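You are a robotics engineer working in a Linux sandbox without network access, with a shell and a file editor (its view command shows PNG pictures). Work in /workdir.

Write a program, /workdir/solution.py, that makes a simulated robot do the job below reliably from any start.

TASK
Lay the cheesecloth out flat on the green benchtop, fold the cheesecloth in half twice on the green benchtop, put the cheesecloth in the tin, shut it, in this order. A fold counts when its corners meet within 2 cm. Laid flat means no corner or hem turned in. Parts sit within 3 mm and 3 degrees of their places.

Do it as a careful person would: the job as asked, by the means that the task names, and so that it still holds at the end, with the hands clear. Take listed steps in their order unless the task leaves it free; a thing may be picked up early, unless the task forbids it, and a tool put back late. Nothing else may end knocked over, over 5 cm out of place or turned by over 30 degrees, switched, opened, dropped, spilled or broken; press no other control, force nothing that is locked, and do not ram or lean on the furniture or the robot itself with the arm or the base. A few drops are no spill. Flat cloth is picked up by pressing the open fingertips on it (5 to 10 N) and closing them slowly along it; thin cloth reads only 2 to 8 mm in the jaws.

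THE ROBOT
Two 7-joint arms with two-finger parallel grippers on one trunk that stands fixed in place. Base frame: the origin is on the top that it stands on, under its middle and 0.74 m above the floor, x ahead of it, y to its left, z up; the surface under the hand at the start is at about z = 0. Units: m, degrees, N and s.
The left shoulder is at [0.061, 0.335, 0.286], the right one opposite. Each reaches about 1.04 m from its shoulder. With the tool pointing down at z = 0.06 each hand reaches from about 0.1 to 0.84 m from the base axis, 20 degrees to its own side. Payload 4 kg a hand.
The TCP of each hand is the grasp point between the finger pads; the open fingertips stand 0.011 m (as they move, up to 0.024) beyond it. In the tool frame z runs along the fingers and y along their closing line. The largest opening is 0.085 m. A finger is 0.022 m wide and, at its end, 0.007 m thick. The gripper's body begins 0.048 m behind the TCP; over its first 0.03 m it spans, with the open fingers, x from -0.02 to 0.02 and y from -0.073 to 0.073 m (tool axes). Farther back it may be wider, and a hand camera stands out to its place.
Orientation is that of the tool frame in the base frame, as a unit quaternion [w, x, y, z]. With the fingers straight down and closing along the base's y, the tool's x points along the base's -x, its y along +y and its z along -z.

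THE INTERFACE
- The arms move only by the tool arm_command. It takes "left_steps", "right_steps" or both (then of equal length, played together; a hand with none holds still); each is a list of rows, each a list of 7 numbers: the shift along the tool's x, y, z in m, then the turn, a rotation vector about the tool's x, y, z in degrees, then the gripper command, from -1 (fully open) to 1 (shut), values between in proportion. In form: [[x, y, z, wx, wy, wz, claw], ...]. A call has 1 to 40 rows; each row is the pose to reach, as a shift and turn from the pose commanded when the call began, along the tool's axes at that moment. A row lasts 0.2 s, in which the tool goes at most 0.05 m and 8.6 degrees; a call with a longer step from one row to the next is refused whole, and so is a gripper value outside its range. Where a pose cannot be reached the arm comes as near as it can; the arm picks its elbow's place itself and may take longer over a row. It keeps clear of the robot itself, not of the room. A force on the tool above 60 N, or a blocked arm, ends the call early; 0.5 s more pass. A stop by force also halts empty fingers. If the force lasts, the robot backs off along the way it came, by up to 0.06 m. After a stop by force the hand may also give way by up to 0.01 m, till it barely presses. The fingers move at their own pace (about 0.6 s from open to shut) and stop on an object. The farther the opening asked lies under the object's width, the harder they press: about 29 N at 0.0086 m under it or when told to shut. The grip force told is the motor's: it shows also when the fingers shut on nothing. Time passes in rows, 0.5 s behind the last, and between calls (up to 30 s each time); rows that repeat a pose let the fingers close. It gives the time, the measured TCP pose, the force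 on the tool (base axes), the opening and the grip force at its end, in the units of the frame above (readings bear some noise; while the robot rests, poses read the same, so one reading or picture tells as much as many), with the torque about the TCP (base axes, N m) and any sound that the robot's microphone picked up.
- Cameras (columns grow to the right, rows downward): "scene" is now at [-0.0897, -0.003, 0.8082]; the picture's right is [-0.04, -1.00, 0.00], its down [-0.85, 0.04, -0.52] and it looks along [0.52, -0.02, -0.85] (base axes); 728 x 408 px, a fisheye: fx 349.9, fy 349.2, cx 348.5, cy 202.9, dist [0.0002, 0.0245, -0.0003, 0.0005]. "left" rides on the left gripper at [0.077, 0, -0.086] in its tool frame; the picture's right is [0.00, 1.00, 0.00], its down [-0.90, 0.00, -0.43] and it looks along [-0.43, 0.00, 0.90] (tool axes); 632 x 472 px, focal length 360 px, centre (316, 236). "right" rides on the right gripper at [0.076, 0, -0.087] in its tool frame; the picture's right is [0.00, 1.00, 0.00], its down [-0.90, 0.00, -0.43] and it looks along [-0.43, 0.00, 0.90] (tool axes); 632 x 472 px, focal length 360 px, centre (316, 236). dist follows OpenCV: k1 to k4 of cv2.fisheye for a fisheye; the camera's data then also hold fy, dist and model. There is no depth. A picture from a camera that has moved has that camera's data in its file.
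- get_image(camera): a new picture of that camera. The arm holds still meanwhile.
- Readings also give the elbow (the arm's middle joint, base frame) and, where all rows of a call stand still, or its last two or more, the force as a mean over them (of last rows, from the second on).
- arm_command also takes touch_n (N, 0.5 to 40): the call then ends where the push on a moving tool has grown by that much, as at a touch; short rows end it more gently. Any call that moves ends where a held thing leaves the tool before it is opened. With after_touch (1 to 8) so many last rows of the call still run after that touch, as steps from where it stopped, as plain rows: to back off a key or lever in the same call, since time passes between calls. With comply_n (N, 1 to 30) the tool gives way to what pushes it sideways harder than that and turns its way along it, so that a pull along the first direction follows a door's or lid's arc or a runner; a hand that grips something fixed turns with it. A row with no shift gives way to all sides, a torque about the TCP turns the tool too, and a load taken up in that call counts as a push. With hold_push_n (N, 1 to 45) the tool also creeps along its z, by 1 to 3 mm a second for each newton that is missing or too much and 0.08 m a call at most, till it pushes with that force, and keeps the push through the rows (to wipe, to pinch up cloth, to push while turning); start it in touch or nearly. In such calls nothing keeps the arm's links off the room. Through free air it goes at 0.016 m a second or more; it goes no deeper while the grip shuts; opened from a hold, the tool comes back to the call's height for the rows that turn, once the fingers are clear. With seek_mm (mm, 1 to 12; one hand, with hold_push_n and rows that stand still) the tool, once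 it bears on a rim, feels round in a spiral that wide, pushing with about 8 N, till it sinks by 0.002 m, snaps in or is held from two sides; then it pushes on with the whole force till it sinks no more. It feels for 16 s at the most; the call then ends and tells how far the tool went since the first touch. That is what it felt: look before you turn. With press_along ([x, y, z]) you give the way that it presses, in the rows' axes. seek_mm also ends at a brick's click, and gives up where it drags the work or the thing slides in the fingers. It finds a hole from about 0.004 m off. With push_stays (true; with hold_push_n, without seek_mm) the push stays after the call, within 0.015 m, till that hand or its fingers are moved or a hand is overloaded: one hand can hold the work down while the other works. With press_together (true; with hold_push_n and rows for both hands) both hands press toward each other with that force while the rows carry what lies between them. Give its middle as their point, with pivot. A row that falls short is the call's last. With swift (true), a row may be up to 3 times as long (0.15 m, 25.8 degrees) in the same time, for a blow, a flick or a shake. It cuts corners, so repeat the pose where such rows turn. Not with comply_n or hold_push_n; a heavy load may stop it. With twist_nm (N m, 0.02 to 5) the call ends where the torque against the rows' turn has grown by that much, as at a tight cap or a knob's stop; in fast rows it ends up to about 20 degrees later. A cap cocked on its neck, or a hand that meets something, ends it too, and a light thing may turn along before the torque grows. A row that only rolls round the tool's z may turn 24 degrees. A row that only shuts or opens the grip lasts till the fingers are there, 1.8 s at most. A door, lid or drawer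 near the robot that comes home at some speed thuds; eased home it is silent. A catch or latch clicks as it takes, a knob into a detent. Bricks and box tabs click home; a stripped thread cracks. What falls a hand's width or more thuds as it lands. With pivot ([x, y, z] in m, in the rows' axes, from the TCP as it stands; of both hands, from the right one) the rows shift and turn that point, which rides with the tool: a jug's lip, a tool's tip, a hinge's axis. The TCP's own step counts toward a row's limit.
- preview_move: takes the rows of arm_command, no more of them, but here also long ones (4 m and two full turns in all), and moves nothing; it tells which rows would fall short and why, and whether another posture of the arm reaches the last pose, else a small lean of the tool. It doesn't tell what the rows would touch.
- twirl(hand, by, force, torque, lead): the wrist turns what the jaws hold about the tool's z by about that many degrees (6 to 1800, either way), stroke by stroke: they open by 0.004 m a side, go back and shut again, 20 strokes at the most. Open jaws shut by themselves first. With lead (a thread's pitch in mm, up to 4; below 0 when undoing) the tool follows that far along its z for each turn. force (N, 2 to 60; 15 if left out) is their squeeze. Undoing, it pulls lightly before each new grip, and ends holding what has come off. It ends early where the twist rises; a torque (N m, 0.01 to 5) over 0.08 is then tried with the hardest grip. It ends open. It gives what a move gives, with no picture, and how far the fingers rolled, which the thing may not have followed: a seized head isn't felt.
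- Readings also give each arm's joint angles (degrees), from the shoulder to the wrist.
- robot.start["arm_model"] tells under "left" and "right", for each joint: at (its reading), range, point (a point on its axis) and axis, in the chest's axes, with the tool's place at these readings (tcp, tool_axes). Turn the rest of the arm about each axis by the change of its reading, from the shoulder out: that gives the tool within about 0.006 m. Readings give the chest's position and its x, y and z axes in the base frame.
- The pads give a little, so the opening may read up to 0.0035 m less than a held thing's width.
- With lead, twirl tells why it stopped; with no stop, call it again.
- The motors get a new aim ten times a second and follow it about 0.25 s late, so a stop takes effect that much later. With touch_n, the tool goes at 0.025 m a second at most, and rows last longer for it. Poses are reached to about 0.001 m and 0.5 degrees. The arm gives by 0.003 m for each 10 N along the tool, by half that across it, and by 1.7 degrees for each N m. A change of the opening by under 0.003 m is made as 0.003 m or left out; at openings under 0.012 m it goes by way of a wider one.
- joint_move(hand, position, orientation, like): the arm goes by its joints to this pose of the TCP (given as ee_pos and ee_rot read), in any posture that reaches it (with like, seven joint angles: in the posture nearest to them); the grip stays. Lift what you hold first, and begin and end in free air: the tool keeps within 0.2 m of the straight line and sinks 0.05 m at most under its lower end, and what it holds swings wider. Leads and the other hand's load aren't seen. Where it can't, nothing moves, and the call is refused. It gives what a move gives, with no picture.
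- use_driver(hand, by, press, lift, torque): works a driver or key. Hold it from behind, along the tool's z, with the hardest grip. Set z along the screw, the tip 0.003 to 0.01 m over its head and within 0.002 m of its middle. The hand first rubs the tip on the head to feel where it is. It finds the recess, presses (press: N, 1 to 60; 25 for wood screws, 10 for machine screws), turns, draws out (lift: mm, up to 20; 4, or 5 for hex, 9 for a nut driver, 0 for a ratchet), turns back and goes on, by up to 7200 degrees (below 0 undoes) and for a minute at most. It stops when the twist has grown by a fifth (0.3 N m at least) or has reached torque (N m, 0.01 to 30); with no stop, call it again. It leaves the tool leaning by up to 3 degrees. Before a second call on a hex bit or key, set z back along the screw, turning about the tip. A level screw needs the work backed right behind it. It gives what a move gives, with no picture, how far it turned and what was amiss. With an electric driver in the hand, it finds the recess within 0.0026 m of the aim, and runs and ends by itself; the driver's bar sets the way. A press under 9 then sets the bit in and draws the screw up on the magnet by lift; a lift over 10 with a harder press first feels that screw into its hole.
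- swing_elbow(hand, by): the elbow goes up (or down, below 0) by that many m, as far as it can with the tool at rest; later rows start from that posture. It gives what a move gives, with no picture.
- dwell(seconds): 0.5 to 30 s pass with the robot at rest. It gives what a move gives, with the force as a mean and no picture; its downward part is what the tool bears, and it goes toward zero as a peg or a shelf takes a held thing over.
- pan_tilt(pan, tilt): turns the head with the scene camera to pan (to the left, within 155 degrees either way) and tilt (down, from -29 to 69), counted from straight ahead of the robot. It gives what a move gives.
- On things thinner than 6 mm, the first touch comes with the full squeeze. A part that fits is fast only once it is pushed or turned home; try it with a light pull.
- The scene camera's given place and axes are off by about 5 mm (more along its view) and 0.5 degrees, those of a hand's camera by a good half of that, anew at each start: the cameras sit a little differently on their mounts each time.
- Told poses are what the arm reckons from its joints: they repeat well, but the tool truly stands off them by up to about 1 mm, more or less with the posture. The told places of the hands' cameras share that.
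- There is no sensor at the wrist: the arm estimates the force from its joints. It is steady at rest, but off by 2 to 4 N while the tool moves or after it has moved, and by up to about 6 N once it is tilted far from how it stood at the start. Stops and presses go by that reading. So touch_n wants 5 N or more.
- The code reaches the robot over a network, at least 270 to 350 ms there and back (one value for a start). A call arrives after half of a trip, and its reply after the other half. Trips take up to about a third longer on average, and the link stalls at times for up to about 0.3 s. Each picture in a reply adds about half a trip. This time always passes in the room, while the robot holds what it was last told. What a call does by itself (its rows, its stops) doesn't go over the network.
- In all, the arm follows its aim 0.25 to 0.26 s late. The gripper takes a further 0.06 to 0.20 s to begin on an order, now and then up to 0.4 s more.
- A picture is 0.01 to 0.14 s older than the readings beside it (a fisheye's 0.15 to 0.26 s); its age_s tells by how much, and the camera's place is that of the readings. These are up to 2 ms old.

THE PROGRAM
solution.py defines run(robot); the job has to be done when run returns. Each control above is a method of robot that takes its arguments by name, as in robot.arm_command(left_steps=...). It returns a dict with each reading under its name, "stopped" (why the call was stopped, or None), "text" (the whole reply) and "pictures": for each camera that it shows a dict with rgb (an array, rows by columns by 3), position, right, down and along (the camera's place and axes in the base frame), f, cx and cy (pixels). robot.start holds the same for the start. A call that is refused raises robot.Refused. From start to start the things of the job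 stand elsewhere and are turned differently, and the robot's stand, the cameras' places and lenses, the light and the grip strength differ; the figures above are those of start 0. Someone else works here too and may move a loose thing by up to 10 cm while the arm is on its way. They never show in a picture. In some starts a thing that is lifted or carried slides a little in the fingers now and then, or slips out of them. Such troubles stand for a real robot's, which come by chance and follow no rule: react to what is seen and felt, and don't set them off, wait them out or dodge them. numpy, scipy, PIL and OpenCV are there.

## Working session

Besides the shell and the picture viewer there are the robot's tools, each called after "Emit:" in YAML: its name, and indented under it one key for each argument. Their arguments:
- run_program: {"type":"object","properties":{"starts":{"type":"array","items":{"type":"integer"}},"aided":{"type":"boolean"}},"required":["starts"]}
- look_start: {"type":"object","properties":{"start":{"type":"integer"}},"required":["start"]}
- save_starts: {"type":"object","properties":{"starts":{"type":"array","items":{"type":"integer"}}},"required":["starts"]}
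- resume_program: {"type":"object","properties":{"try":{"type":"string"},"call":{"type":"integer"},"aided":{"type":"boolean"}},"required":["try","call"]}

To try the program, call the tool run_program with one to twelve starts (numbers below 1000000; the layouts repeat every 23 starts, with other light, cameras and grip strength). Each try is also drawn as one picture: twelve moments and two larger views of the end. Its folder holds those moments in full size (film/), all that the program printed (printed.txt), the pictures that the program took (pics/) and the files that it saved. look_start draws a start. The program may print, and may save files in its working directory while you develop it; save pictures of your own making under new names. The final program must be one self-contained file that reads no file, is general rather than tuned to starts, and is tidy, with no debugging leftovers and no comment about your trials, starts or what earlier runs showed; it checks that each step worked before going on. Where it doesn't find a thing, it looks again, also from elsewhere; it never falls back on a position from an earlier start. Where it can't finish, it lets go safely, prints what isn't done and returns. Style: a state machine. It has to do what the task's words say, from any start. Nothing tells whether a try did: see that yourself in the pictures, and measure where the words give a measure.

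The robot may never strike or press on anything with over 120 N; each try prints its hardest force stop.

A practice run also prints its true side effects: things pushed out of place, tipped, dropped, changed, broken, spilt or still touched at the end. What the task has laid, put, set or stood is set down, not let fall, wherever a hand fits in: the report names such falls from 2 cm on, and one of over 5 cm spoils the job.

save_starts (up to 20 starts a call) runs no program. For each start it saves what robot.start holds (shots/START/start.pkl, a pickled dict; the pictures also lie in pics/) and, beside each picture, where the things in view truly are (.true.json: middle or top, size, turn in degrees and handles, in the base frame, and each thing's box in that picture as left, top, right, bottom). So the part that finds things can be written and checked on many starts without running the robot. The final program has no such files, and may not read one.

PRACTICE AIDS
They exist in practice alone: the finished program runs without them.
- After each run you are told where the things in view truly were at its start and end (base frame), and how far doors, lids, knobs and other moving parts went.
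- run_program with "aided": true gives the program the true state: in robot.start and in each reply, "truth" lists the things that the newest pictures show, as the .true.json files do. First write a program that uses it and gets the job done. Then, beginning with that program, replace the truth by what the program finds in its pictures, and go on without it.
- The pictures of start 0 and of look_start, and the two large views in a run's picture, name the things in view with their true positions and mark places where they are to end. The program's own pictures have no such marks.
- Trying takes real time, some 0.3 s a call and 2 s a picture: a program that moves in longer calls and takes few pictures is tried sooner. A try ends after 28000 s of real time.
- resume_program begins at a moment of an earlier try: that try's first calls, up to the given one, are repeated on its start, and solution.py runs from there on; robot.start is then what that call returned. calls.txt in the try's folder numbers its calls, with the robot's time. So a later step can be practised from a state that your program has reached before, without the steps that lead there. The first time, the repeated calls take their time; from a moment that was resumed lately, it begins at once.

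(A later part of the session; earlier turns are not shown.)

```bash
cd /workdir; cat src/2_see.py | head -330
```

```text
# ---------------------------------------------------------------- pictures

def disc(radius):
    size = 2 * int(round(radius)) + 1
    return cv2.getStructuringElement(cv2.MORPH_ELLIPSE, (size, size))


def morph(mask, operation, radius):
    return cv2.morphologyEx(mask.astype(np.uint8), operation, disc(radius)).astype(bool)


def largest_contour(mask):
    contours = cv2.findContours(mask.astype(np.uint8), cv2.RETR_EXTERNAL, cv2.CHAIN_APPROX_NONE)[0]
    return max(contours, key=cv2.contourArea)[:, 0] if contours else None


class Colours:
    """What each pixel shows, from its log(G/R), log(G/B) and log(R) relative to the benchtop's."""

    def __init__(self, values, valid):
        self.values, self.valid = values, valid
        self.not_red, self.not_blue, self.light = np.moveaxis(values, -1, 0)
        bright = self.light > 0.62
        self.green = valid & ~bright & (self.not_red > -0.15) & (self.not_blue > -0.14)
        self.blue = valid & ~self.green & (self.not_blue - 0.6 * self.not_red < -0.11) & (self.not_red > -0.34)
        self.warm = valid & ~self.blue & (bright | (self.not_red < -0.17))
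        self.pale = self.warm & (self.light > 0.25)


class Grid:
    """A square raster on a level plane."""

    def __init__(self, centre, reach, step):
        self.step, self.origin = step, np.asarray(centre) - reach
        ticks = np.arange(0, 2 * reach, step)
        self.points = np.stack(np.meshgrid(ticks, ticks), axis=-1) + self.origin

    def world(self, cells):
        return self.origin + np.asarray(cells, float) * self.step

    def cells(self, points):
        return np.round((np.asarray(points) - self.origin) / self.step).astype(np.int32)

    def fill(self, polygon):
        mask = np.zeros(self.points.shape[:2], np.uint8)
        return cv2.fillPoly(mask, [self.cells(polygon)], 1).astype(bool)


class View:
    """One picture, with its camera's pose and the parts of the robot that may hide things."""

    def __init__(self, picture, bench_colour, robot_balls, on_hand):
        self.lens, self.robot_balls = picture, robot_balls
        self.told_position = np.array(picture["position"], float)
        self.told_axes = np.array([picture[name] for name in ("right", "down", "along")], float).T
        self.correct(np.zeros(6))
        red, green, blue = np.moveaxis(np.log(cv2.GaussianBlur(np.float32(picture["rgb"]), (0, 0), 0.7) + 3), -1, 0)
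        values = np.stack([green - red, green - blue, red], axis=-1)
        valid = np.ones(red.shape, bool)
        if on_hand:
            valid[int(FINGER_ROW * len(valid)):] = False
        self.bench_colour = self.find_bench_colour(values[valid][::5], bench_colour)
        self.colours = Colours(np.float32(values - self.bench_colour), valid)

    @staticmethod
    def find_bench_colour(samples, known):
        if known is None:
            lit = samples[samples[:, 2] > math.log(35)]
            greenness = lit[:, 0] + lit[:, 1]
            known = np.median(lit[greenness >= np.percentile(greenness, 90)], axis=0)
        alike = np.abs(samples[:, :2] - known[:2]).max(axis=1) < 0.07
        return np.median(samples[alike], axis=0) if alike.mean() > 0.05 else known

    def correct(self, error):
        """Allow for the way that the camera sits on its mount: a shift and a turn in its own axes."""
        self.position = self.told_position + self.told_axes @ error[:3]
        self.axes = self.told_axes @ Rotation.from_rotvec(error[3:]).as_matrix()

    def pixels(self, points, z):
        lens = self.lens
        x, y, depth = np.moveaxis((np.insert(points, 2, z, axis=-1) - self.position) @ self.axes, -1, 0)
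        if lens.get("model") == "fisheye":
            radius = np.hypot(x, y) + 1e-9
            angle = np.arctan2(radius, depth)
            scale = angle * (1 + sum(k * angle ** (2 * n + 2) for n, k in enumerate(lens["dist"]))) / radius
        else:
            scale = 1 / np.maximum(depth, 1e-3)
        return np.stack([lens["cx"] + lens["f"] * x * scale, lens["cy"] + lens.get("fy", lens["f"]) * y * scale], -1)

    def on_plane(self, pixels, z, slope=(0.0, 0.0), through=(0.0, 0.0)):
        """Where the rays of a hand camera's pixels meet a plane."""
        lens = self.lens
        rays = np.insert((pixels - [lens["cx"], lens["cy"]]) / lens["f"], 2, 1.0, axis=-1) @ self.axes.T
        normal = np.array([-slope[0], -slope[1], 1.0])
        reach = (np.array([*through, z]) - self.position) @ normal / (rays @ normal)
        return self.position[:2] + rays[..., :2] * reach[..., None]

    def shadow(self, point, z):
        """Where the line of sight through a point meets the level z, and how much it magnifies."""
        scale = (self.position[2] - z) / (self.position[2] - point[2])
        return self.position[:2] + (point[:2] - self.position[:2]) * scale, scale

    def cover(self, box, margin):
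        """The part of the benchtop that a box hides."""
        base = box.outline(margin)
        top = [self.shadow(np.array([*corner, box.z]), 0.0)[0] for corner in base]
        return hull(base, top)

    def sample(self, points, z):
        where = self.pixels(points, z).astype(np.float32)
        valid = cv2.remap(self.colours.valid.astype(np.float32), where, None, cv2.INTER_LINEAR) > 0.99
        return Colours(cv2.remap(self.colours.values, where, None, cv2.INTER_LINEAR), valid)

    def from_above(self, grid, z):
        """The picture as seen from straight above, without what the robot hides."""
        seen = self.sample(grid.points, z)
        hidden = np.zeros(seen.valid.shape, np.uint8)
        for ball in self.robot_balls[self.robot_balls[:, 2] < self.position[2] - 0.12]:
            centre, scale = self.shadow(ball, z)
            radius = (1.15 * ball[3] + 0.005) * scale / grid.step
            cv2.circle(hidden, tuple(map(int, grid.cells(centre))), int(radius), 1, -1)
        return Colours(seen.values, seen.valid & (hidden == 0))


def mount_error(views, boxes):
    """How a hand camera sits on its mount, found by matching the benchtop between its pictures."""
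    grid = Grid(np.mean([view.position[:2] for view in views], axis=0), 0.42, 0.0015)
    patch, play = 24, 9
    marks, usable = [], []
    for view in views:
        seen = view.from_above(grid, 0.0)
        bench = morph(morph(seen.green, cv2.MORPH_CLOSE, 7), cv2.MORPH_ERODE, 4) & seen.valid
        for box in boxes:
            bench &= ~grid.fill(view.cover(box, 0.02))
        usable.append(cv2.erode(bench.astype(np.uint8), np.ones((2 * patch + 1,) * 2, np.uint8), borderValue=0))
        stains = cv2.GaussianBlur(np.ascontiguousarray(seen.not_red), (0, 0), 1.0)
        marks.append(stains - cv2.GaussianBlur(stains, (0, 0), 8))
    matches = []
    for i, j in itertools.combinations(range(len(views)), 2):
        pairs, edge = [], patch + play
        for row, column in itertools.product(range(edge, len(grid.points) - edge, 16), repeat=2):
            if usable[i][row, column] and usable[j][row, column]:
                fit = cv2.matchTemplate(marks[j][row - edge:row + edge + 1, column - edge:column + edge + 1],
                                        marks[i][row - patch:row + patch + 1, column - patch:column + patch + 1],
                                        cv2.TM_CCOEFF_NORMED)
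                _, best, _, (x, y) = cv2.minMaxLoc(fit)
                if best > 0.7 and 0 < x < 2 * play and 0 < y < 2 * play:
                    fine = [(a - b) / (2 * (a + b - 2 * best) - 1e-9)
                            for a, b in ((fit[y, x - 1], fit[y, x + 1]), (fit[y - 1, x], fit[y + 1, x]))]
                    pairs.append([[column, row], [column + x - play + fine[0], row + y - play + fine[1]]])
        if pairs:
            places = grid.world(pairs)
            matches.append((i, j, views[i].pixels(places[:, 0], 0.0), views[j].pixels(places[:, 1], 0.0)))
    usual = np.array([0.003] * 3 + [0.005] * 3)

    def misfit(scaled):
        for view in views:
            view.correct(scaled * usual)
        apart = [(views[i].on_plane(a, 0.0) - views[j].on_plane(b, 0.0)).ravel() / 0.001 for i, j, a, b in matches]
        return np.concatenate(apart + [scaled])

    return least_squares(misfit, np.zeros(6), loss="soft_l1").x * usual


# ---------------------------------------------------------------- finding the bench, the tin and the lid

def find_bench(view):
    grid = Grid((0.3, 0.0), 1.1, 0.004)
    green = morph(view.from_above(grid, 0.0).green, cv2.MORPH_OPEN, 4)
    _, labels, stats, _ = cv2.connectedComponentsWithStats(green.astype(np.uint8))
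    large = np.flatnonzero(stats[:, cv2.CC_STAT_AREA] * grid.step ** 2 > 0.01)
    cells = np.argwhere(np.isin(labels, large) & green)[:, ::-1]
    return bounding_rectangle(grid.world(cells)) if len(cells) * grid.step ** 2 > 0.2 else None


def refine_bench(bench, views):
    """Move each side of the benchtop's outline onto the edge that the hand camera sees."""
    lines, across = [], np.arange(-0.04, 0.04, 0.001)
    for a, b in sides(bench):
        out, shares, offsets = -leftward(unit(b - a)), [], []
        along = np.linspace(0.03, 0.97, 120)
        for view in views:
            seen = view.sample((a + np.outer(along, b - a))[:, None] + across[:, None] * out, 0.0)
            floor = ~seen.green & ~seen.blue & ~seen.pale
            clean = seen.valid.all(axis=1) & seen.green[:, :8].all(axis=1) & (floor[:, -8:].mean(axis=1) > 0.7)
            shares += list(along[clean])
            offsets += list(across[0] + 0.001 * seen.green[clean].sum(axis=1))
        start = slope = 0.0
        if len(offsets) >= 15:
            start, slope = least_squares(lambda p: np.append(p[0] + p[1] * np.array(shares) - offsets, p[1] * 0.1),
                                         [np.median(offsets), 0.0], loss="cauchy", f_scale=0.002).x
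        lines.append((a + start * out, b + (start + slope) * out))
    return np.array([crossing(lines[k - 1], lines[k]) for k in range(4)])


def crossing(first, second):
    (a, b), (c, d) = first, second
    return a + (b - a) * np.linalg.solve(np.column_stack([b - a, c - d]), c - a)[0]


def search_box(view, is_lid, near, reach, z):
    """The best place for the lid or the tin within reach of a point, or None where nothing fits."""
    size = LID if is_lid else TIN
    grid = Grid(near, reach + 0.22, 0.004)
    seen = view.from_above(grid, z)
    own = seen.blue if is_lid else seen.pale
    inside = np.float32(own) - seen.green - (seen.pale if is_lid else seen.blue)
    outside = np.float32(seen.green) - own
    seen_at_all = np.float32(seen.valid)
    stamp, best = Grid((0.0, 0.0), 0.202, 0.004), (0.0, None)
    allowed = np.linalg.norm(grid.points - near, axis=-1) < reach
    for yaw in np.arange(0, 90, 5.0):
        body = np.float32(stamp.fill(square(np.zeros(2), yaw, size)))
        ring = stamp.fill(square(np.zeros(2), yaw, size + 0.04)) - body
        body, ring = body / body.sum(), ring / ring.sum()
        score = cv2.filter2D(inside, -1, body) + 0.6 * cv2.filter2D(outside, -1, ring)
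        score /= 0.3 + 0.7 * cv2.filter2D(seen_at_all, -1, body)
        _, top, _, cell = cv2.minMaxLoc(score * allowed)
        if top > best[0]:
            best = top, Box(grid.world(cell), yaw, size, z)
    return best[1] if best[0] > 0.75 else None


def fit_box(view, guess, is_lid):
    """Fit the rim of the tin, or the lid's plate with its height and slope, to a close picture."""
    colours = view.colours
    own = morph(colours.blue if is_lid else colours.valid & ~colours.green & ~colours.blue, cv2.MORPH_OPEN, 2)
    other = morph(colours.valid & ~own if is_lid else colours.green, cv2.MORPH_OPEN, 2)
    border = (own & morph(other, cv2.MORPH_DILATE, 1)) | (other & morph(own, cv2.MORPH_DILATE, 1))
    pixels = np.argwhere(border)[:, ::-1].astype(float)

    def box_of(p):
        return replace(guess, centre=p[:2], yaw=math.degrees(p[2]), z=p[3], slope=p[4:6])

    def local(p, chosen):
        box = box_of(p)
        places = view.on_plane(chosen, box.z, box.slope, box.centre) - box.centre
        ahead = direction(box.yaw)
        return np.column_stack([places @ way * math.hypot(1, way @ box.slope) for way in (ahead, leftward(ahead))])

    def misfit(p, chosen):
        freedom = np.array([0.02, 0.02, 0.02]) if is_lid else np.array([20.0, 20.0, 20.0])
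        return np.append(np.abs(local(p, chosen)).max(axis=1) - guess.size / 2, (p[3:] - [guess.z, 0, 0]) * freedom)

    p = np.array([*guess.centre, math.radians(guess.yaw), guess.z, 0.0, 0.0])
    for band in (0.03, 0.012, 0.004, 0.003):
        place = np.abs(local(p, pixels))
        chosen = pixels[(np.abs(place.max(axis=1) - guess.size / 2) < band) & (place.min(axis=1) < 0.105)]
        if len(chosen) < 150:
            return None
        p = least_squares(misfit, p, args=(chosen,), loss="soft_l1", f_scale=band / 5, x_scale="jac").x
    place = local(p, chosen)
    on_each_axis = [np.sum(np.abs(place[:, k]) > np.abs(place[:, 1 - k])) for k in (0, 1)]
    return box_of(p) if min(on_each_axis) > 60 else None


# ---------------------------------------------------------------- finding the cloth

@dataclass
class Tip:
    """A point of the cloth's outline that may be a corner."""
    xy: np.ndarray
    inward: float
    opening: float
    arc: float
    merit: float


class Cloth:
    """The cloth's silhouette in one picture."""

    def __init__(self, grid, seen, contour):
        self.grid, self.seen = grid, seen
        points = anticlockwise(grid.world(contour))
        self.mask = grid.fill(points)
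        self.area = cv2.contourArea(points.astype(np.float32))
        self.centre = grid.points[self.mask].mean(axis=0)
        self.whole = not (morph(self.mask, cv2.MORPH_DILATE, 3) & ~seen.valid).any()
        run = np.append(0, np.cumsum([length(b - a) for a, b in sides(points)]))
        even = np.arange(0, run[-1], 0.002)
        points = np.column_stack([np.interp(even, run[:-1], points[:, k], period=run[-1]) for k in (0, 1)])
        self.outline = (np.roll(points, 1, axis=0) + points + np.roll(points, -1, axis=0)) / 3
        self.girth = 0.002 * len(self.outline)

    def angles(self, span):
        """At each point of the outline, the heading of the stretch ahead and the inner angle."""
        ahead, behind = (np.roll(self.outline, shift, axis=0) - self.outline for shift in (-span, span))
        forward = np.degrees(np.arctan2(ahead[:, 1], ahead[:, 0]))
        return forward, (np.degrees(np.arctan2(behind[:, 1], behind[:, 0])) - forward) % 360

    def tips(self):
        """The points where the outline juts out; sharp right angles have the most merit.

        The tips of a cloth that is spread out are its four corners, turned in or not.
        """
        corners = self.shaped(FLAT, FLAT)
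        if corners is not None:
            return [Tip(corner + max(0.0, blunt - 0.015) * unit(self.centre - corner), heading(self.centre - corner), 90.0,
                        0.002 * np.linalg.norm(self.outline - corner, axis=1).argmin(), 0.9)
                    for corner, blunt in zip(corners, self.blunting(corners))]
        (_, fine), (forward, middle), (_, coarse) = (self.angles(span) for span in (4, 12, 24))
        blend, found = (fine + middle) / 2, []
        for k in np.flatnonzero(middle < 150):
            if blend[k] <= blend.take(range(k - 8, k + 9), mode="wrap").min():
                merit = 1 - ramp(fine[k], 110, 175) - abs(middle[k] - 92) / 120 - abs(coarse[k] - 90) / 150
                found.append(Tip(self.outline[k], forward[k] + middle[k] / 2, middle[k], 0.002 * k, merit))
        return sorted(found, key=lambda tip: -tip.merit)

    def tip_toward(self, way):
        return self.outline[(self.outline @ way).argmax()]

    def corners(self):
        """The corners of the four-sided figure that fits the outline, from the hems next to them."""
        corners = bounding_rectangle(self.outline)
        for band, stretch in ((0.04, 1.0), (0.015, 1.0), (0.007, 0.13)):
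            hems = []
            for a, b in sides(corners):
                ahead = unit(b - a)
                along, across = (self.outline - a) @ ahead, (self.outline - a) @ leftward(ahead)
                near = (np.abs(across) < band) & (along > 0.025) & (along < length(b - a) - 0.025)
                hems.append([self.line(near & (np.abs(along - end) < stretch), (a, b)) for end in (0, length(b - a))])
            corners = np.array([crossing(hems[k - 1][1], hems[k][0]) for k in range(4)])
        return corners

    def line(self, chosen, otherwise):
        if chosen.sum() < 15:
            return otherwise
        fit = cv2.fitLine(np.float32(self.outline[chosen] * 1000), cv2.DIST_L1, 0, 0.01, 0.01)[:, 0]
```

```bash
cd /workdir; cat src/2_see.py | tail -n +331; python3 dev/kk.py 125 2>&1 | head -80
```

```text
        return fit[2:] / 1000, fit[2:] / 1000 + fit[:2]

    def blunting(self, corners):
        """How far each of these corners lies from the outline."""
        return np.array([np.linalg.norm(self.outline - corner, axis=1).min() for corner in corners])

    def waviness(self, corners):
        """How far the outline strays from the four-sided figure."""
        return float(np.abs(depth_inside(corners, self.outline)).max())

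    def shaped(self, long_side, short_side):
        """The corners if the silhouette is a rectangle, but for turned corners, with sides in these ranges."""
        if not self.whole or self.area < 0.9 * long_side[0] * short_side[0]:
            return None
        try:
            corners = self.corners()
        except np.linalg.LinAlgError:
            return None
        lengths = np.array([length(b - a) for a, b in sides(corners)])
        lengths = lengths if lengths[::2].sum() > lengths[1::2].sum() else np.roll(lengths, 1)
        sized = all(low < side < high for side, (low, high) in zip(lengths, (long_side, short_side) * 2))
        skew = abs(length(corners[0] - corners[2]) - length(corners[1] - corners[3]))
        return corners if sized and skew < 0.03 and self.blunting(corners).max() < 0.045 else None

    def flaws(self, corners):
        """Where the outline falls short of the rectangle: points on the rectangle, with the outward heading."""
        found = [(corner, heading(unit(corner - corners[k - 1]) + unit(corner - corners[(k + 1) % 4])))
                 for k, corner in enumerate(corners) if self.blunting(corners)[k] > 0.0095]
        for a, b in sides(corners):
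            hem = np.linspace(a + 0.04 * unit(b - a), b - 0.04 * unit(b - a), 30)
            missing = self.blunting(hem)
            if missing.max() > 0.011:
                found.append((hem[missing.argmax()], heading(b - a) - 90))
        return found

    def creases(self, margin):
        """Where the cloth shades itself, more than the margin inside its outline."""
        light = cv2.GaussianBlur(np.ascontiguousarray(self.seen.light), (0, 0), 1.2)
        shade = cv2.morphologyEx(light, cv2.MORPH_BLACKHAT, disc(10))
        return self.grid.points[(shade > 0.13) & morph(self.mask, cv2.MORPH_ERODE, margin / self.grid.step)]

    def edges(self):
        """Where a close picture shows the edge of a layer: lines that stand out from the grain."""
        seen, cell = self.seen, 0.001 / self.grid.step
        light = cv2.GaussianBlur(seen.light + 0.5 * seen.not_red - 0.3 * seen.not_blue, (0, 0), 0.5 * cell)
        valid = morph(seen.valid, cv2.MORPH_ERODE, 2 * cell)
        slope = np.hypot(*np.gradient(light)) * valid
        slope /= np.median(slope[self.mask & valid])
        count, labels = cv2.connectedComponents(np.uint8(slope > 2.8))
        strong = np.bincount(labels[slope > 4.5], minlength=count) > 2 * cell ** 2
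        return strong[labels] | (valid & ~self.mask)

    def top_corner(self, outward):
        """The silhouette's tip in that direction, and the top layer's: from there a wedge runs inward over no edge."""
        stamp = Grid((0.0, 0.0), 0.1, self.grid.step)
        wedge = stamp.fill([left * leftward(outward) - back * outward
                            for back, left in ((0.002, 0.0), (0.04, 0.02), (0.095, 0.02), (0.095, -0.02), (0.04, -0.02))])
        crossed = cv2.filter2D(np.float32(self.edges()), -1, np.float32(wedge), borderType=cv2.BORDER_CONSTANT)
        clear = self.grid.points[self.mask & (crossed * self.grid.step ** 2 < 3e-6)]
        tip = self.tip_toward(outward)
        if len(clear) == 0:
            return tip, self.centre
        return tip, clear[(np.linalg.norm(clear - tip, axis=1) - 2 * clear @ outward).argmin()]


def find_cloth(view, grid, bench, boxes, z=0.002):
    """The largest pale thing on the benchtop that is none of the boxes."""
    seen = view.from_above(grid, z)
    cell = 0.001 / grid.step
    free = morph(grid.fill(bench), cv2.MORPH_DILATE, 4 * cell) | (seen.light > 0.4)
    free &= depth_inside(bench, grid.points) > -0.12
    for box in boxes:
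        free &= ~grid.fill(view.cover(box, 0.005))
    core = morph(seen.pale & free, cv2.MORPH_OPEN, 2)
    near_core = morph(core, cv2.MORPH_CLOSE, 10 * cell) | morph(core, cv2.MORPH_DILATE, 2 * cell)
    contour = largest_contour(near_core & seen.warm & free & (grid.fill(bench) | seen.pale))
    if contour is None or cv2.contourArea(contour) * grid.step ** 2 < 0.003:
        return None
    return Cloth(grid, seen, contour)


def find_cloth_in_tin(view, grid, tin, z):
    """The cloth on the tin's floor, which it is redder or yellower than; shade alone makes the tin a little so."""
    seen = view.from_above(grid, z)
    cell = 0.001 / grid.step
    floor = grid.fill(tin.outline(-0.008)) & seen.valid
    if not floor.any():
        return None
    shade = np.maximum(np.median(seen.light[floor]) - seen.light, 0)
    warmth = cv2.GaussianBlur(seen.not_blue - 1.2 * seen.not_red - 0.08 * shade, (0, 0), 2)
    low, high = np.percentile(warmth[floor], (10, 75))
    contour = largest_contour(morph(floor & (warmth > (low + high) / 2), cv2.MORPH_OPEN, 3 * cell))
    if high - low < 0.035 or contour is None or cv2.contourArea(contour) * grid.step ** 2 < 0.003:
        return None
    return Cloth(grid, seen, contour)


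@dataclass
class Corner:
    """A corner of folded cloth as a camera sees it on a level: the silhouette's tip and the top layer's."""
    tip: np.ndarray
    top: np.ndarray
    level: float
    hand: str
    camera: np.ndarray

    def gap(self):
        return length(self.tip - self.top)

    def slant(self):
        """How far the line of sight to the top layer's tip goes sideways as it rises."""
        return (self.camera[:2] - self.top) / (self.camera[2] - self.level)


class Eyes:
    """Takes the pictures and keeps track of the benchtop, the tin and the lid."""

    def __init__(self, robot, arms):
        self.robot, self.arms = robot, arms
        self.bench_colour, self.mount = {}, {}
        self.bench = self.tin = self.lid = self.hand = self.watcher = None

    def view(self, camera):
        picture = self.robot.get_image(camera=camera)["pictures"][camera]
        balls = np.vstack([POST_BALLS[POST_BALLS[:, 2] < 0.33], *map(self.arms.balls, HANDS)])
        view = View(picture, self.bench_colour.get(camera), balls, camera in HANDS)
        view.correct(self.mount.get(camera, np.zeros(6)))
        self.bench_colour.setdefault(camera, view.bench_colour)
        return view

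    def overviews(self):
        """Scene pictures with the arms out of the way, from one direction of the head after another."""
        self.arms.travel({hand: rest_pose(hand, 65) for hand in HANDS})
        for pan, tilt in ((0, 62), (30, 55), (-30, 55), (0, 45)):
            self.arms.take(self.robot.pan_tilt(pan=pan, tilt=tilt))
            yield self.view("scene")

    def look_down(self, target, height, yaw=0.0, period=30.0, hand=None):
        """A picture from straight above the target, by the calibrated hand if that reaches."""
        options = {each: viewpoint(each, target, height, yaw, period) for each in ([hand] if hand else HANDS)}
        hand = self.watcher = min(options, key=lambda each: options[each][0] - 0.7 * (each == self.hand))
        self.arms.travel({each: options[each][1] if each == hand else rest_pose(each) for each in HANDS})
        return self.view(hand)

    def survey(self):
        """Find the benchtop, the tin and the lid in the scene camera's pictures."""
        tin = lid = None
        for view in self.overviews():
            self.bench = find_bench(view) if self.bench is None else self.bench
            if self.bench is not None:
                tin = tin or search_box(view, False, self.bench.mean(axis=0), 0.65, TIN_RIM / 2)
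                lid = lid or search_box(view, True, self.bench.mean(axis=0), 0.65, LID_PLATE)
            if lid and self.tin and clearance(lid.outline(), self.tin.outline()) < 0:
                tin = self.tin
            if tin and lid:
                self.tin, self.lid = replace(tin, z=TIN_RIM), lid
                return
        raise Setback("the benchtop, the tin or the lid is not to be seen")

    def calibrate(self):
        """Learn how the camera of the hand nearest to the tin sits, and where the benchtop ends."""
        hand = self.hand = min(HANDS, key=lambda each: abs(length(self.tin.centre - SHOULDER[each][:2]) - 0.4))
        middle = np.array([0.38, 0.08 * SIDE[hand]])
        easy = easiest_yaw(hand, middle)
        views = [self.look_down(middle + shift, height, easy + turn, 360.0, hand) for shift, height, turn in (
            ((0.04, 0.0), 0.55, 85 * SIDE[hand]), ((-0.04, 0.0), 0.38, 0.0), ((0.0, 0.08 * SIDE[hand]), 0.5, -85 * SIDE[hand]))]
        self.mount[hand] = mount_error(views, [self.tin, self.lid])
        for view in views:
            view.correct(self.mount[hand])
        self.bench = refine_bench(self.bench, views)

    def measure(self, box, is_lid, hand):
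        """The tin or the lid as a close picture shows it, and that picture."""
        for _ in range(3):
            view = self.look_down(box.centre, box.z + 0.42, box.yaw, 90.0, hand)
            found = search_box(view, is_lid, box.centre, 0.14, box.z)
            if found is None:
                break
            aimed, box = length(found.centre - box.centre) < 0.04, found
            fitted = fit_box(view, found, is_lid)
            if fitted and aimed:
                lies_flat = is_lid and abs(fitted.z - LID_PLATE) < 0.005 and fitted.tilt() < 1.5
                return replace(fitted, z=LID_PLATE, slope=(0.0, 0.0)) if lies_flat else fitted, view
        raise Lost("the lid is not where it was" if is_lid else "the tin is not where it was")

    def boxes_moved(self, view):
        """Whether bare benchtop shows where the tin or the lid should be."""
        for box in (self.tin, self.lid):
            grid = Grid(box.centre, 0.18, 0.004)
            if view.from_above(grid, box.z).green[grid.fill(box.outline(-0.02))].mean() > 0.04:
                return True
        return False

    def cloth_in(self, view, centre, reach, step):
        return find_cloth(view, Grid(centre, reach, step), self.bench, [self.tin, self.lid])

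    def floor_at(self, point):
        return TIN_FLOOR if depth_inside(self.tin.outline(), point) > 0 else 0.0

    def corner(self, place, outward, back=0.008, hand=None):
        """A corner of the folded cloth in a close picture, taken from that far inward."""
        view = self.look_down(place - back * outward, 0.21, heading(outward) + 90, 180.0, hand)
        grid, floor = Grid(place - 0.05 * outward, 0.13, 0.0005), self.floor_at(place)
        level = floor + 0.007
        if floor:
            cloth = find_cloth_in_tin(view, grid, self.tin, level)
        else:
            cloth = find_cloth(view, grid, self.bench, [self.tin, self.lid], level)
        if cloth is None:
            raise Setback("the corner of the cloth is not where it was")
        return Corner(*cloth.top_corner(outward), level, self.watcher, view.position)

    def top_height(self, above, outward):
        """How high the top layer's tip stands over the lowest layer, from a second picture that is taken aslant."""
        aslant = self.corner(above.top, outward, 0.12, above.hand)
        rise = (aslant.top - above.top) @ outward / ((above.slant() - aslant.slant()) @ outward)
        return max(0.0, rise + 0.004)

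    def search_cloth(self):
        """Where the scene camera sees the cloth on the benchtop, or None."""
        for view in self.overviews():
            cloth = self.cloth_in(view, self.bench.mean(axis=0), 0.75, 0.002)
            if cloth and cloth.area > 0.008:
                return cloth
        return None
464: sv s3 F1 D1K1/1 D29K22/19 i D0K1/1 D6K9/6 <forced> F2[10.3] U <empty> s3 i F1 D0K3/2 D5K14/7 F2[6.1] D6K26/9 h24(25) PAT D7K20/9 h19(20) > ST[3.0] <enough> t=624.4 real=1539
466: sv s2 F1 D7K3/3 D0K6/5 <forced> F2[2.5] <the fingers hold the upper layer alone> D6K5/5 D4K13/13 F2[6.5] D0K17/11 h11(13) > ST[4.0] tinD18K21/15 OUT s3 i F1 D0K6/6 D0K9/5 F2[2.5] <the fingers hold the upper layer alone> D0K7/6 D0K9/6 F2[2.8] <the fingers hold the upper layer alone> <enough> t=668.0 real=1510
467: sv s2 F1 <inturn> D0K6/2 D8K20/17 F2[6.0] D15K23/17 h6(19) > ST[4.0] tinD19K26/22 OUT s3 <slip> s3 <enough> t=624.8 real=1566
469: sv s2 F1 D2K5/4 D0K4/1 F2[6.9] D8K21/13 h14(20) > ST[3.3] tinD15K25/17 h14(19) PAT tinD14K24/17 h13(18) <GOOD> OUT s3 i s F1 D0K2/2 D7K7/7 F2[2.4] <the fingers hold the upper layer alone> <enough> t=656.3 real=1546
471: sv s2 F1 D2K6/4 D0K2/1 F2[3.5] <the fingers hold the upper layer alone> D2K6/3 D2K5/5 F2[6.7] D7K15/15 h9(13) > ST[11.2] tinD12K19/16 h7(15) <GOOD> OUT s2 F1 D3K5/4 D31K26/25 i D2K5/4 D21K26/26 i D2K5/4 D22K25/25 s2 <enough> t=696.8 real=1568
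475: sv s2 F1 D0K3/3 D0K2/2 <forced> F2[3.1] <the fingers hold the upper layer alone> D0K3/3 D0K3/3 F2[7.3] D4K15/13 h12(9) > ST[11.2] OUT s4 <slip> s <inturn> <enough> t=628.5 real=1576
476: sv s3 F1 D4K8/6 D12K13/4 i D4K8/6 D0K9/2 F2[2.4] <the fingers hold the upper layer alone> D4K8/6 D0K9/5 F2[11.2] U s3 F1 D2K8/7 D31K10/8 i D2K8/7 D0K12/12 F2[3.6] U <empty> <enough> t=627.5 real=1525
477: sv s2 F1 D0K3/3 D0K4/3 F2[6.4] D8K19/13 h19(18) PAT D8K18/13 h19(18) PAT D8K18/13 h19(18) U s2 F1 D0K10/10 D5K7/7 F2[6.4] U s2 F1 D1K15/14 D0K7/7 F2[3.6] <enough> t=679.8 real=1542
478: sv s <slip> s <inturn> s <slip> s2 i i i s i F1 D13K32/31 D0K4/4 i D0K34/34 D0K4/4 i D12K33/33 D0K4/4 s2 F1 <enough> t=696.8 real=1531
479: sv s2 F1 D1K3/3 D0K3/2 F2[2.4] <the fingers hold the upper layer alone> D2K4/3 D13K14/14 i D2K4/3 D10K10/10 i D2K4/3 D1K10/10 F2[6.4] D0K23/22 h0(3) > ST[10.4] tinD2K14/14 h1(3) bl bl shut FIN <> t=464.9 real=975
480: sv s2 <empty> s F1 D7K13/5 D0K5/4 <forced> F2[2.8] <the fingers hold the upper layer alone> D9K13/9 D0K19/19 i D10K12/11 D0K19/19 > s <empty> s5 F1 D0K12/11 D0K1/0 F2[5.6] <enough> t=648.5 real=1532
482: sv s2 F1 D6K11/9 D1K2/0 <forced> F2[6.1] D10K25/13 h20(23) PAT D10K19/13 h20(16) PAT D9K19/12 h21(16) U s2 i F1 D0K7/6 D12K30/26 i D0K7/6 D10K22/16 F2[7.2] D1K21/7 h17(20) PAT D0K19/8 h15(18) > ST[11.0] tinD15K26/20 h11(16) bl bl shut FIN <> t=678.3 real=1332
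```

```bash
cd /workdir; for r in 120 121 122 123 124 125; do python3 dev/kk.py $r 2>/dev/null; done | grep -o 'F2\[[0-9.]*\] [^ ]*' | sed 's/F2\[//; s/\]//' | sort -n | awk '{printf "%s:%s  ", $1, $2} END {print ""}'; awk 'length > 130 {print FILENAME": "FNR": "length}' src/*.py; cat src/3_plan.py | head -150
```

```text
2.4:<the  2.4:<the  2.4:<the  2.4:D84K104/104  2.4:U  2.4:U  2.5:<the  2.5:<the  2.8:<the  2.8:<the  2.8:D18K20/19  3.1:<the  3.2:D37K60/60  3.5:<the  3.6:<enough>  3.6:U  4.7:D16K21/15  4.7:D24K28/25  5.2:D12K22/22  5.3:D8K25/12  5.6:<enough>  6.0:D15K23/17  6.0:D2K20/13  6.1:D10K25/13  6.1:D6K26/9  6.4:D0K23/22  6.4:D8K19/13  6.4:U  6.4:U  6.5:D0K17/11  6.5:D16K22/17  6.6:D7K14/13  6.7:D7K15/15  6.8:D1K11/9  6.8:D8K17/12  6.9:D4K23/21  6.9:D8K21/13  7.0:D22K20/16  7.0:D4K22/22  7.0:U  7.2:D1K21/7  7.3:D4K15/13  10.3:U  11.2:U  
src/1_base.py: 299: 132
src/3_plan.py: 302: 140
src/3_plan.py: 317: 133
src/4_job.py: 295: 135
src/4_job.py: 304: 147
src/4_job.py: 398: 159
src/4_job.py: 406: 138
src/4_job.py: 514: 139


# ---------------------------------------------------------------- planning

BITE, SIDE_MARGIN = 0.031, 0.015
HEM_DROP, DIAGONAL_DROP = CLOTH - BITE, 0.26
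NARROWEST_HOLD, WIDEST_HOLD = 0.22, 0.43
LID_ROOM = 0.035
SLIDING_GAP = 0.06
# How far before the tin's middle the packet is to be in line with the tin
ENTRY = 0.15
# The fingers' way into the tin: how far beyond its middle, how high, and with what share of the wrist's lean
OVER_THE_RIM = ((-0.17, 0.08, 0.4), (-0.11, 0.1, 1.0), (-0.06, 0.09, 1.0), (-0.01, 0.078, 1.0), (0.02, 0.05, 0.7),
                (0.04, 0.021, 0.15), (0.05, 0.014, 0.0))
# The feet of the trunk and of the arms, and the space behind them
POSTS = [square(np.zeros(2), 0.0, 0.1), *(square(SHOULDER[hand][:2], 0.0, 0.1) for hand in HANDS),
         square(np.array([-0.38, 0.0]), 0.0, 0.76)]


@dataclass
class Grip:
    """How the fingers gather cloth.

    At a hem the inner finger lands on the cloth by the bite, and the outer one beside it by the margin.
    The tilt lowers the outer finger, which ploughs all layers against the inner one, and the hand
    rocks further that way as the fingers near each other, in so many rows. The push keeps the lower
    layers from sliding away under the inner finger. Without a margin both fingers land on the cloth.
    """
    bite: float
    margin: float
    tilt: float
    rock: float
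    push: float
    rows: int = 4


TOP_LAYER = Grip(0.037, 0.0, 0.0, 0.0, 5)
HEM = Grip(BITE, 0.006, 3.0, 0.0, 14)
DOUBLE_HEM = Grip(0.035, 0.009, 3.4, 5.6, 24, 8)
CREASE = Grip(0.048, 0.008, 3.3, 7.0, 27, 8)
STROKE = Grip(0.062, 0.006, -1.5, 0.0, 8)


def tip_height(gap, tilt):
    """The height of a tilted hand whose lower finger stands on the benchtop."""
    return (max(gap, 0.006) / 2 + FINGER) * math.sin(math.radians(tilt)) - 0.8 * retreat(gap)


@dataclass
class Pinch:
    """An open hand on the cloth, and the anchor, where its fingers meet when they are shut."""
    pose: Pose
    anchor: np.ndarray
    inward: float
    cost: float
    grip: Grip

    def closing(self, start, share):
        """The pose at that share of the closing, from the pose in which the hand has come to bear."""
        gap, rock = self.pose.gap * (1 - share), self.grip.rock * min(1.0, share / 0.7) ** 1.5
        rise = tip_height(gap, self.grip.tilt + rock) - tip_height(self.pose.gap, self.grip.tilt) if self.grip.rock else 0.0
        return start.shifted((self.anchor - self.pose.xy) * share, gap=gap, z=start.z + rise,
                             lean=start.lean - rock * direction(self.inward))

    def untilted(self):
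        return np.add(self.pose.lean, self.grip.tilt * direction(self.inward))


def pinches_at(hand, anchor, inward, grip, ease=True):
    """The ways in which a hand can pinch at the anchor, closing along the inward heading."""
    way, gap = direction(inward), grip.bite + grip.margin
    centre = anchor - way * gap / 2 if grip.margin else anchor
    poses = [Pose(centre, 0.0, yaw, gap, -grip.tilt * way) for yaw in yaw_choices(hand, centre, inward + 90, 180)]
    options = [eased(hand, pose) if ease else (0.0, pose) for pose in poses]
    return [Pinch(pose, anchor, inward, cost, grip) for cost, pose in options]


def strokes_at(hand, edge, outward, reach):
    """The ways to iron up to an edge: a pinch in reverse, whose inner finger pins the cloth."""
    return pinches_at(hand, edge - reach * direction(outward), outward + 180, replace(STROKE, bite=reach))


def footprint(pose, beyond, half_width):
    """The rectangle round the fingertips that reaches so far beyond the gap."""
    across = direction(pose.yaw)
    return np.array([pose.xy + a * half_width * across + b * (pose.gap / 2 + beyond) * leftward(across)
                     for a, b in ((1, 1), (-1, 1), (-1, -1), (1, -1))])


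def clear_of_boxes(pose, eyes):
    """Whether fingers on the benchtop, and their links above, keep clear of the tin and the lid."""
    return (clearance(footprint(pose, 0.028, 0.02 + length(pose.lean) * 0.0008), eyes.tin.outline()) > 0
            and clearance(footprint(pose, 0.015, 0.016), eyes.lid.outline()) > 0)


def within_tin(pose, eyes):
    """Whether fingers on the tin's floor keep clear of its walls."""
    return depth_inside(eyes.tin.outline(), footprint(pose, 0.02, 0.018 + length(pose.lean) * 0.0008)).min() > 0


def fingers_fit(pinch, eyes):
    return depth_inside(eyes.bench, footprint(pinch.pose, 0.002, 0.003)).min() > 0 and clear_of_boxes(pinch.pose, eyes)


def leaned_apart(pinches):
    """The pinches with the wrists leaned away from each other as far as they need, and the cost of it all."""
    options = []
    for angle in (0, 8, 16, 24):
        poses = {}
        for hand, pinch in pinches.items():
            way = direction(pinch.pose.yaw)
            away = pinch.anchor - np.mean([other.anchor for other in pinches.values()], axis=0)
            poses[hand] = pinch.pose.but(lean=np.add(pinch.pose.lean, way * angle * np.sign(way @ away)))
        tight = crowding(*(arm_balls(*entry) for entry in poses.items()))
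        costs = [tight] + [strain(hand, pose) + length(pose.lean) * 0.015 for hand, pose in poses.items()]
        options.append((costs, {hand: replace(pinches[hand], pose=pose) for hand, pose in poses.items()}))
        if tight == 0:
            break
    return min(options, key=lambda option: total(option[0]))


def touchdown(drop, run):
    return ((run, drop + 0.05), (run - 0.005, drop + 0.016), (max(run - 0.125, drop - 0.04), drop - 0.034),
            (0.5 * drop, 0.44 * drop), (0.19 * drop, 0.125 * drop), (0.06 * drop, 0.012), (0.0, 0.006))


@dataclass
class Workplace:
    """Where the flat cloth is to lie, the way it is laid, and the run-up that the arms allow."""
    centre: np.ndarray
    yaw: float
    run_up: float

    def point(self, ahead, left):
        return self.centre + ahead * direction(self.yaw) + left * direction(self.yaw + 90)

    def outline(self):
        return square(self.centre, self.yaw, CLOTH)

    def stages(self, drop=HEM_DROP):
        """Laying cloth that hangs by that drop: how far the hands are from their goal, and how high.

        The free hem touches down on a shallow slope, so that it trails and is not tucked under.
        """
        return touchdown(drop, min(self.run_up, drop + 0.15))

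    def holding(self, hand, span, yaw, stage):
        """The cost and the pose of a hand at a stage of the laying, that span from the other hand.

        Where the last joint cannot give that yaw, the hand comes as near to it as it can.
```

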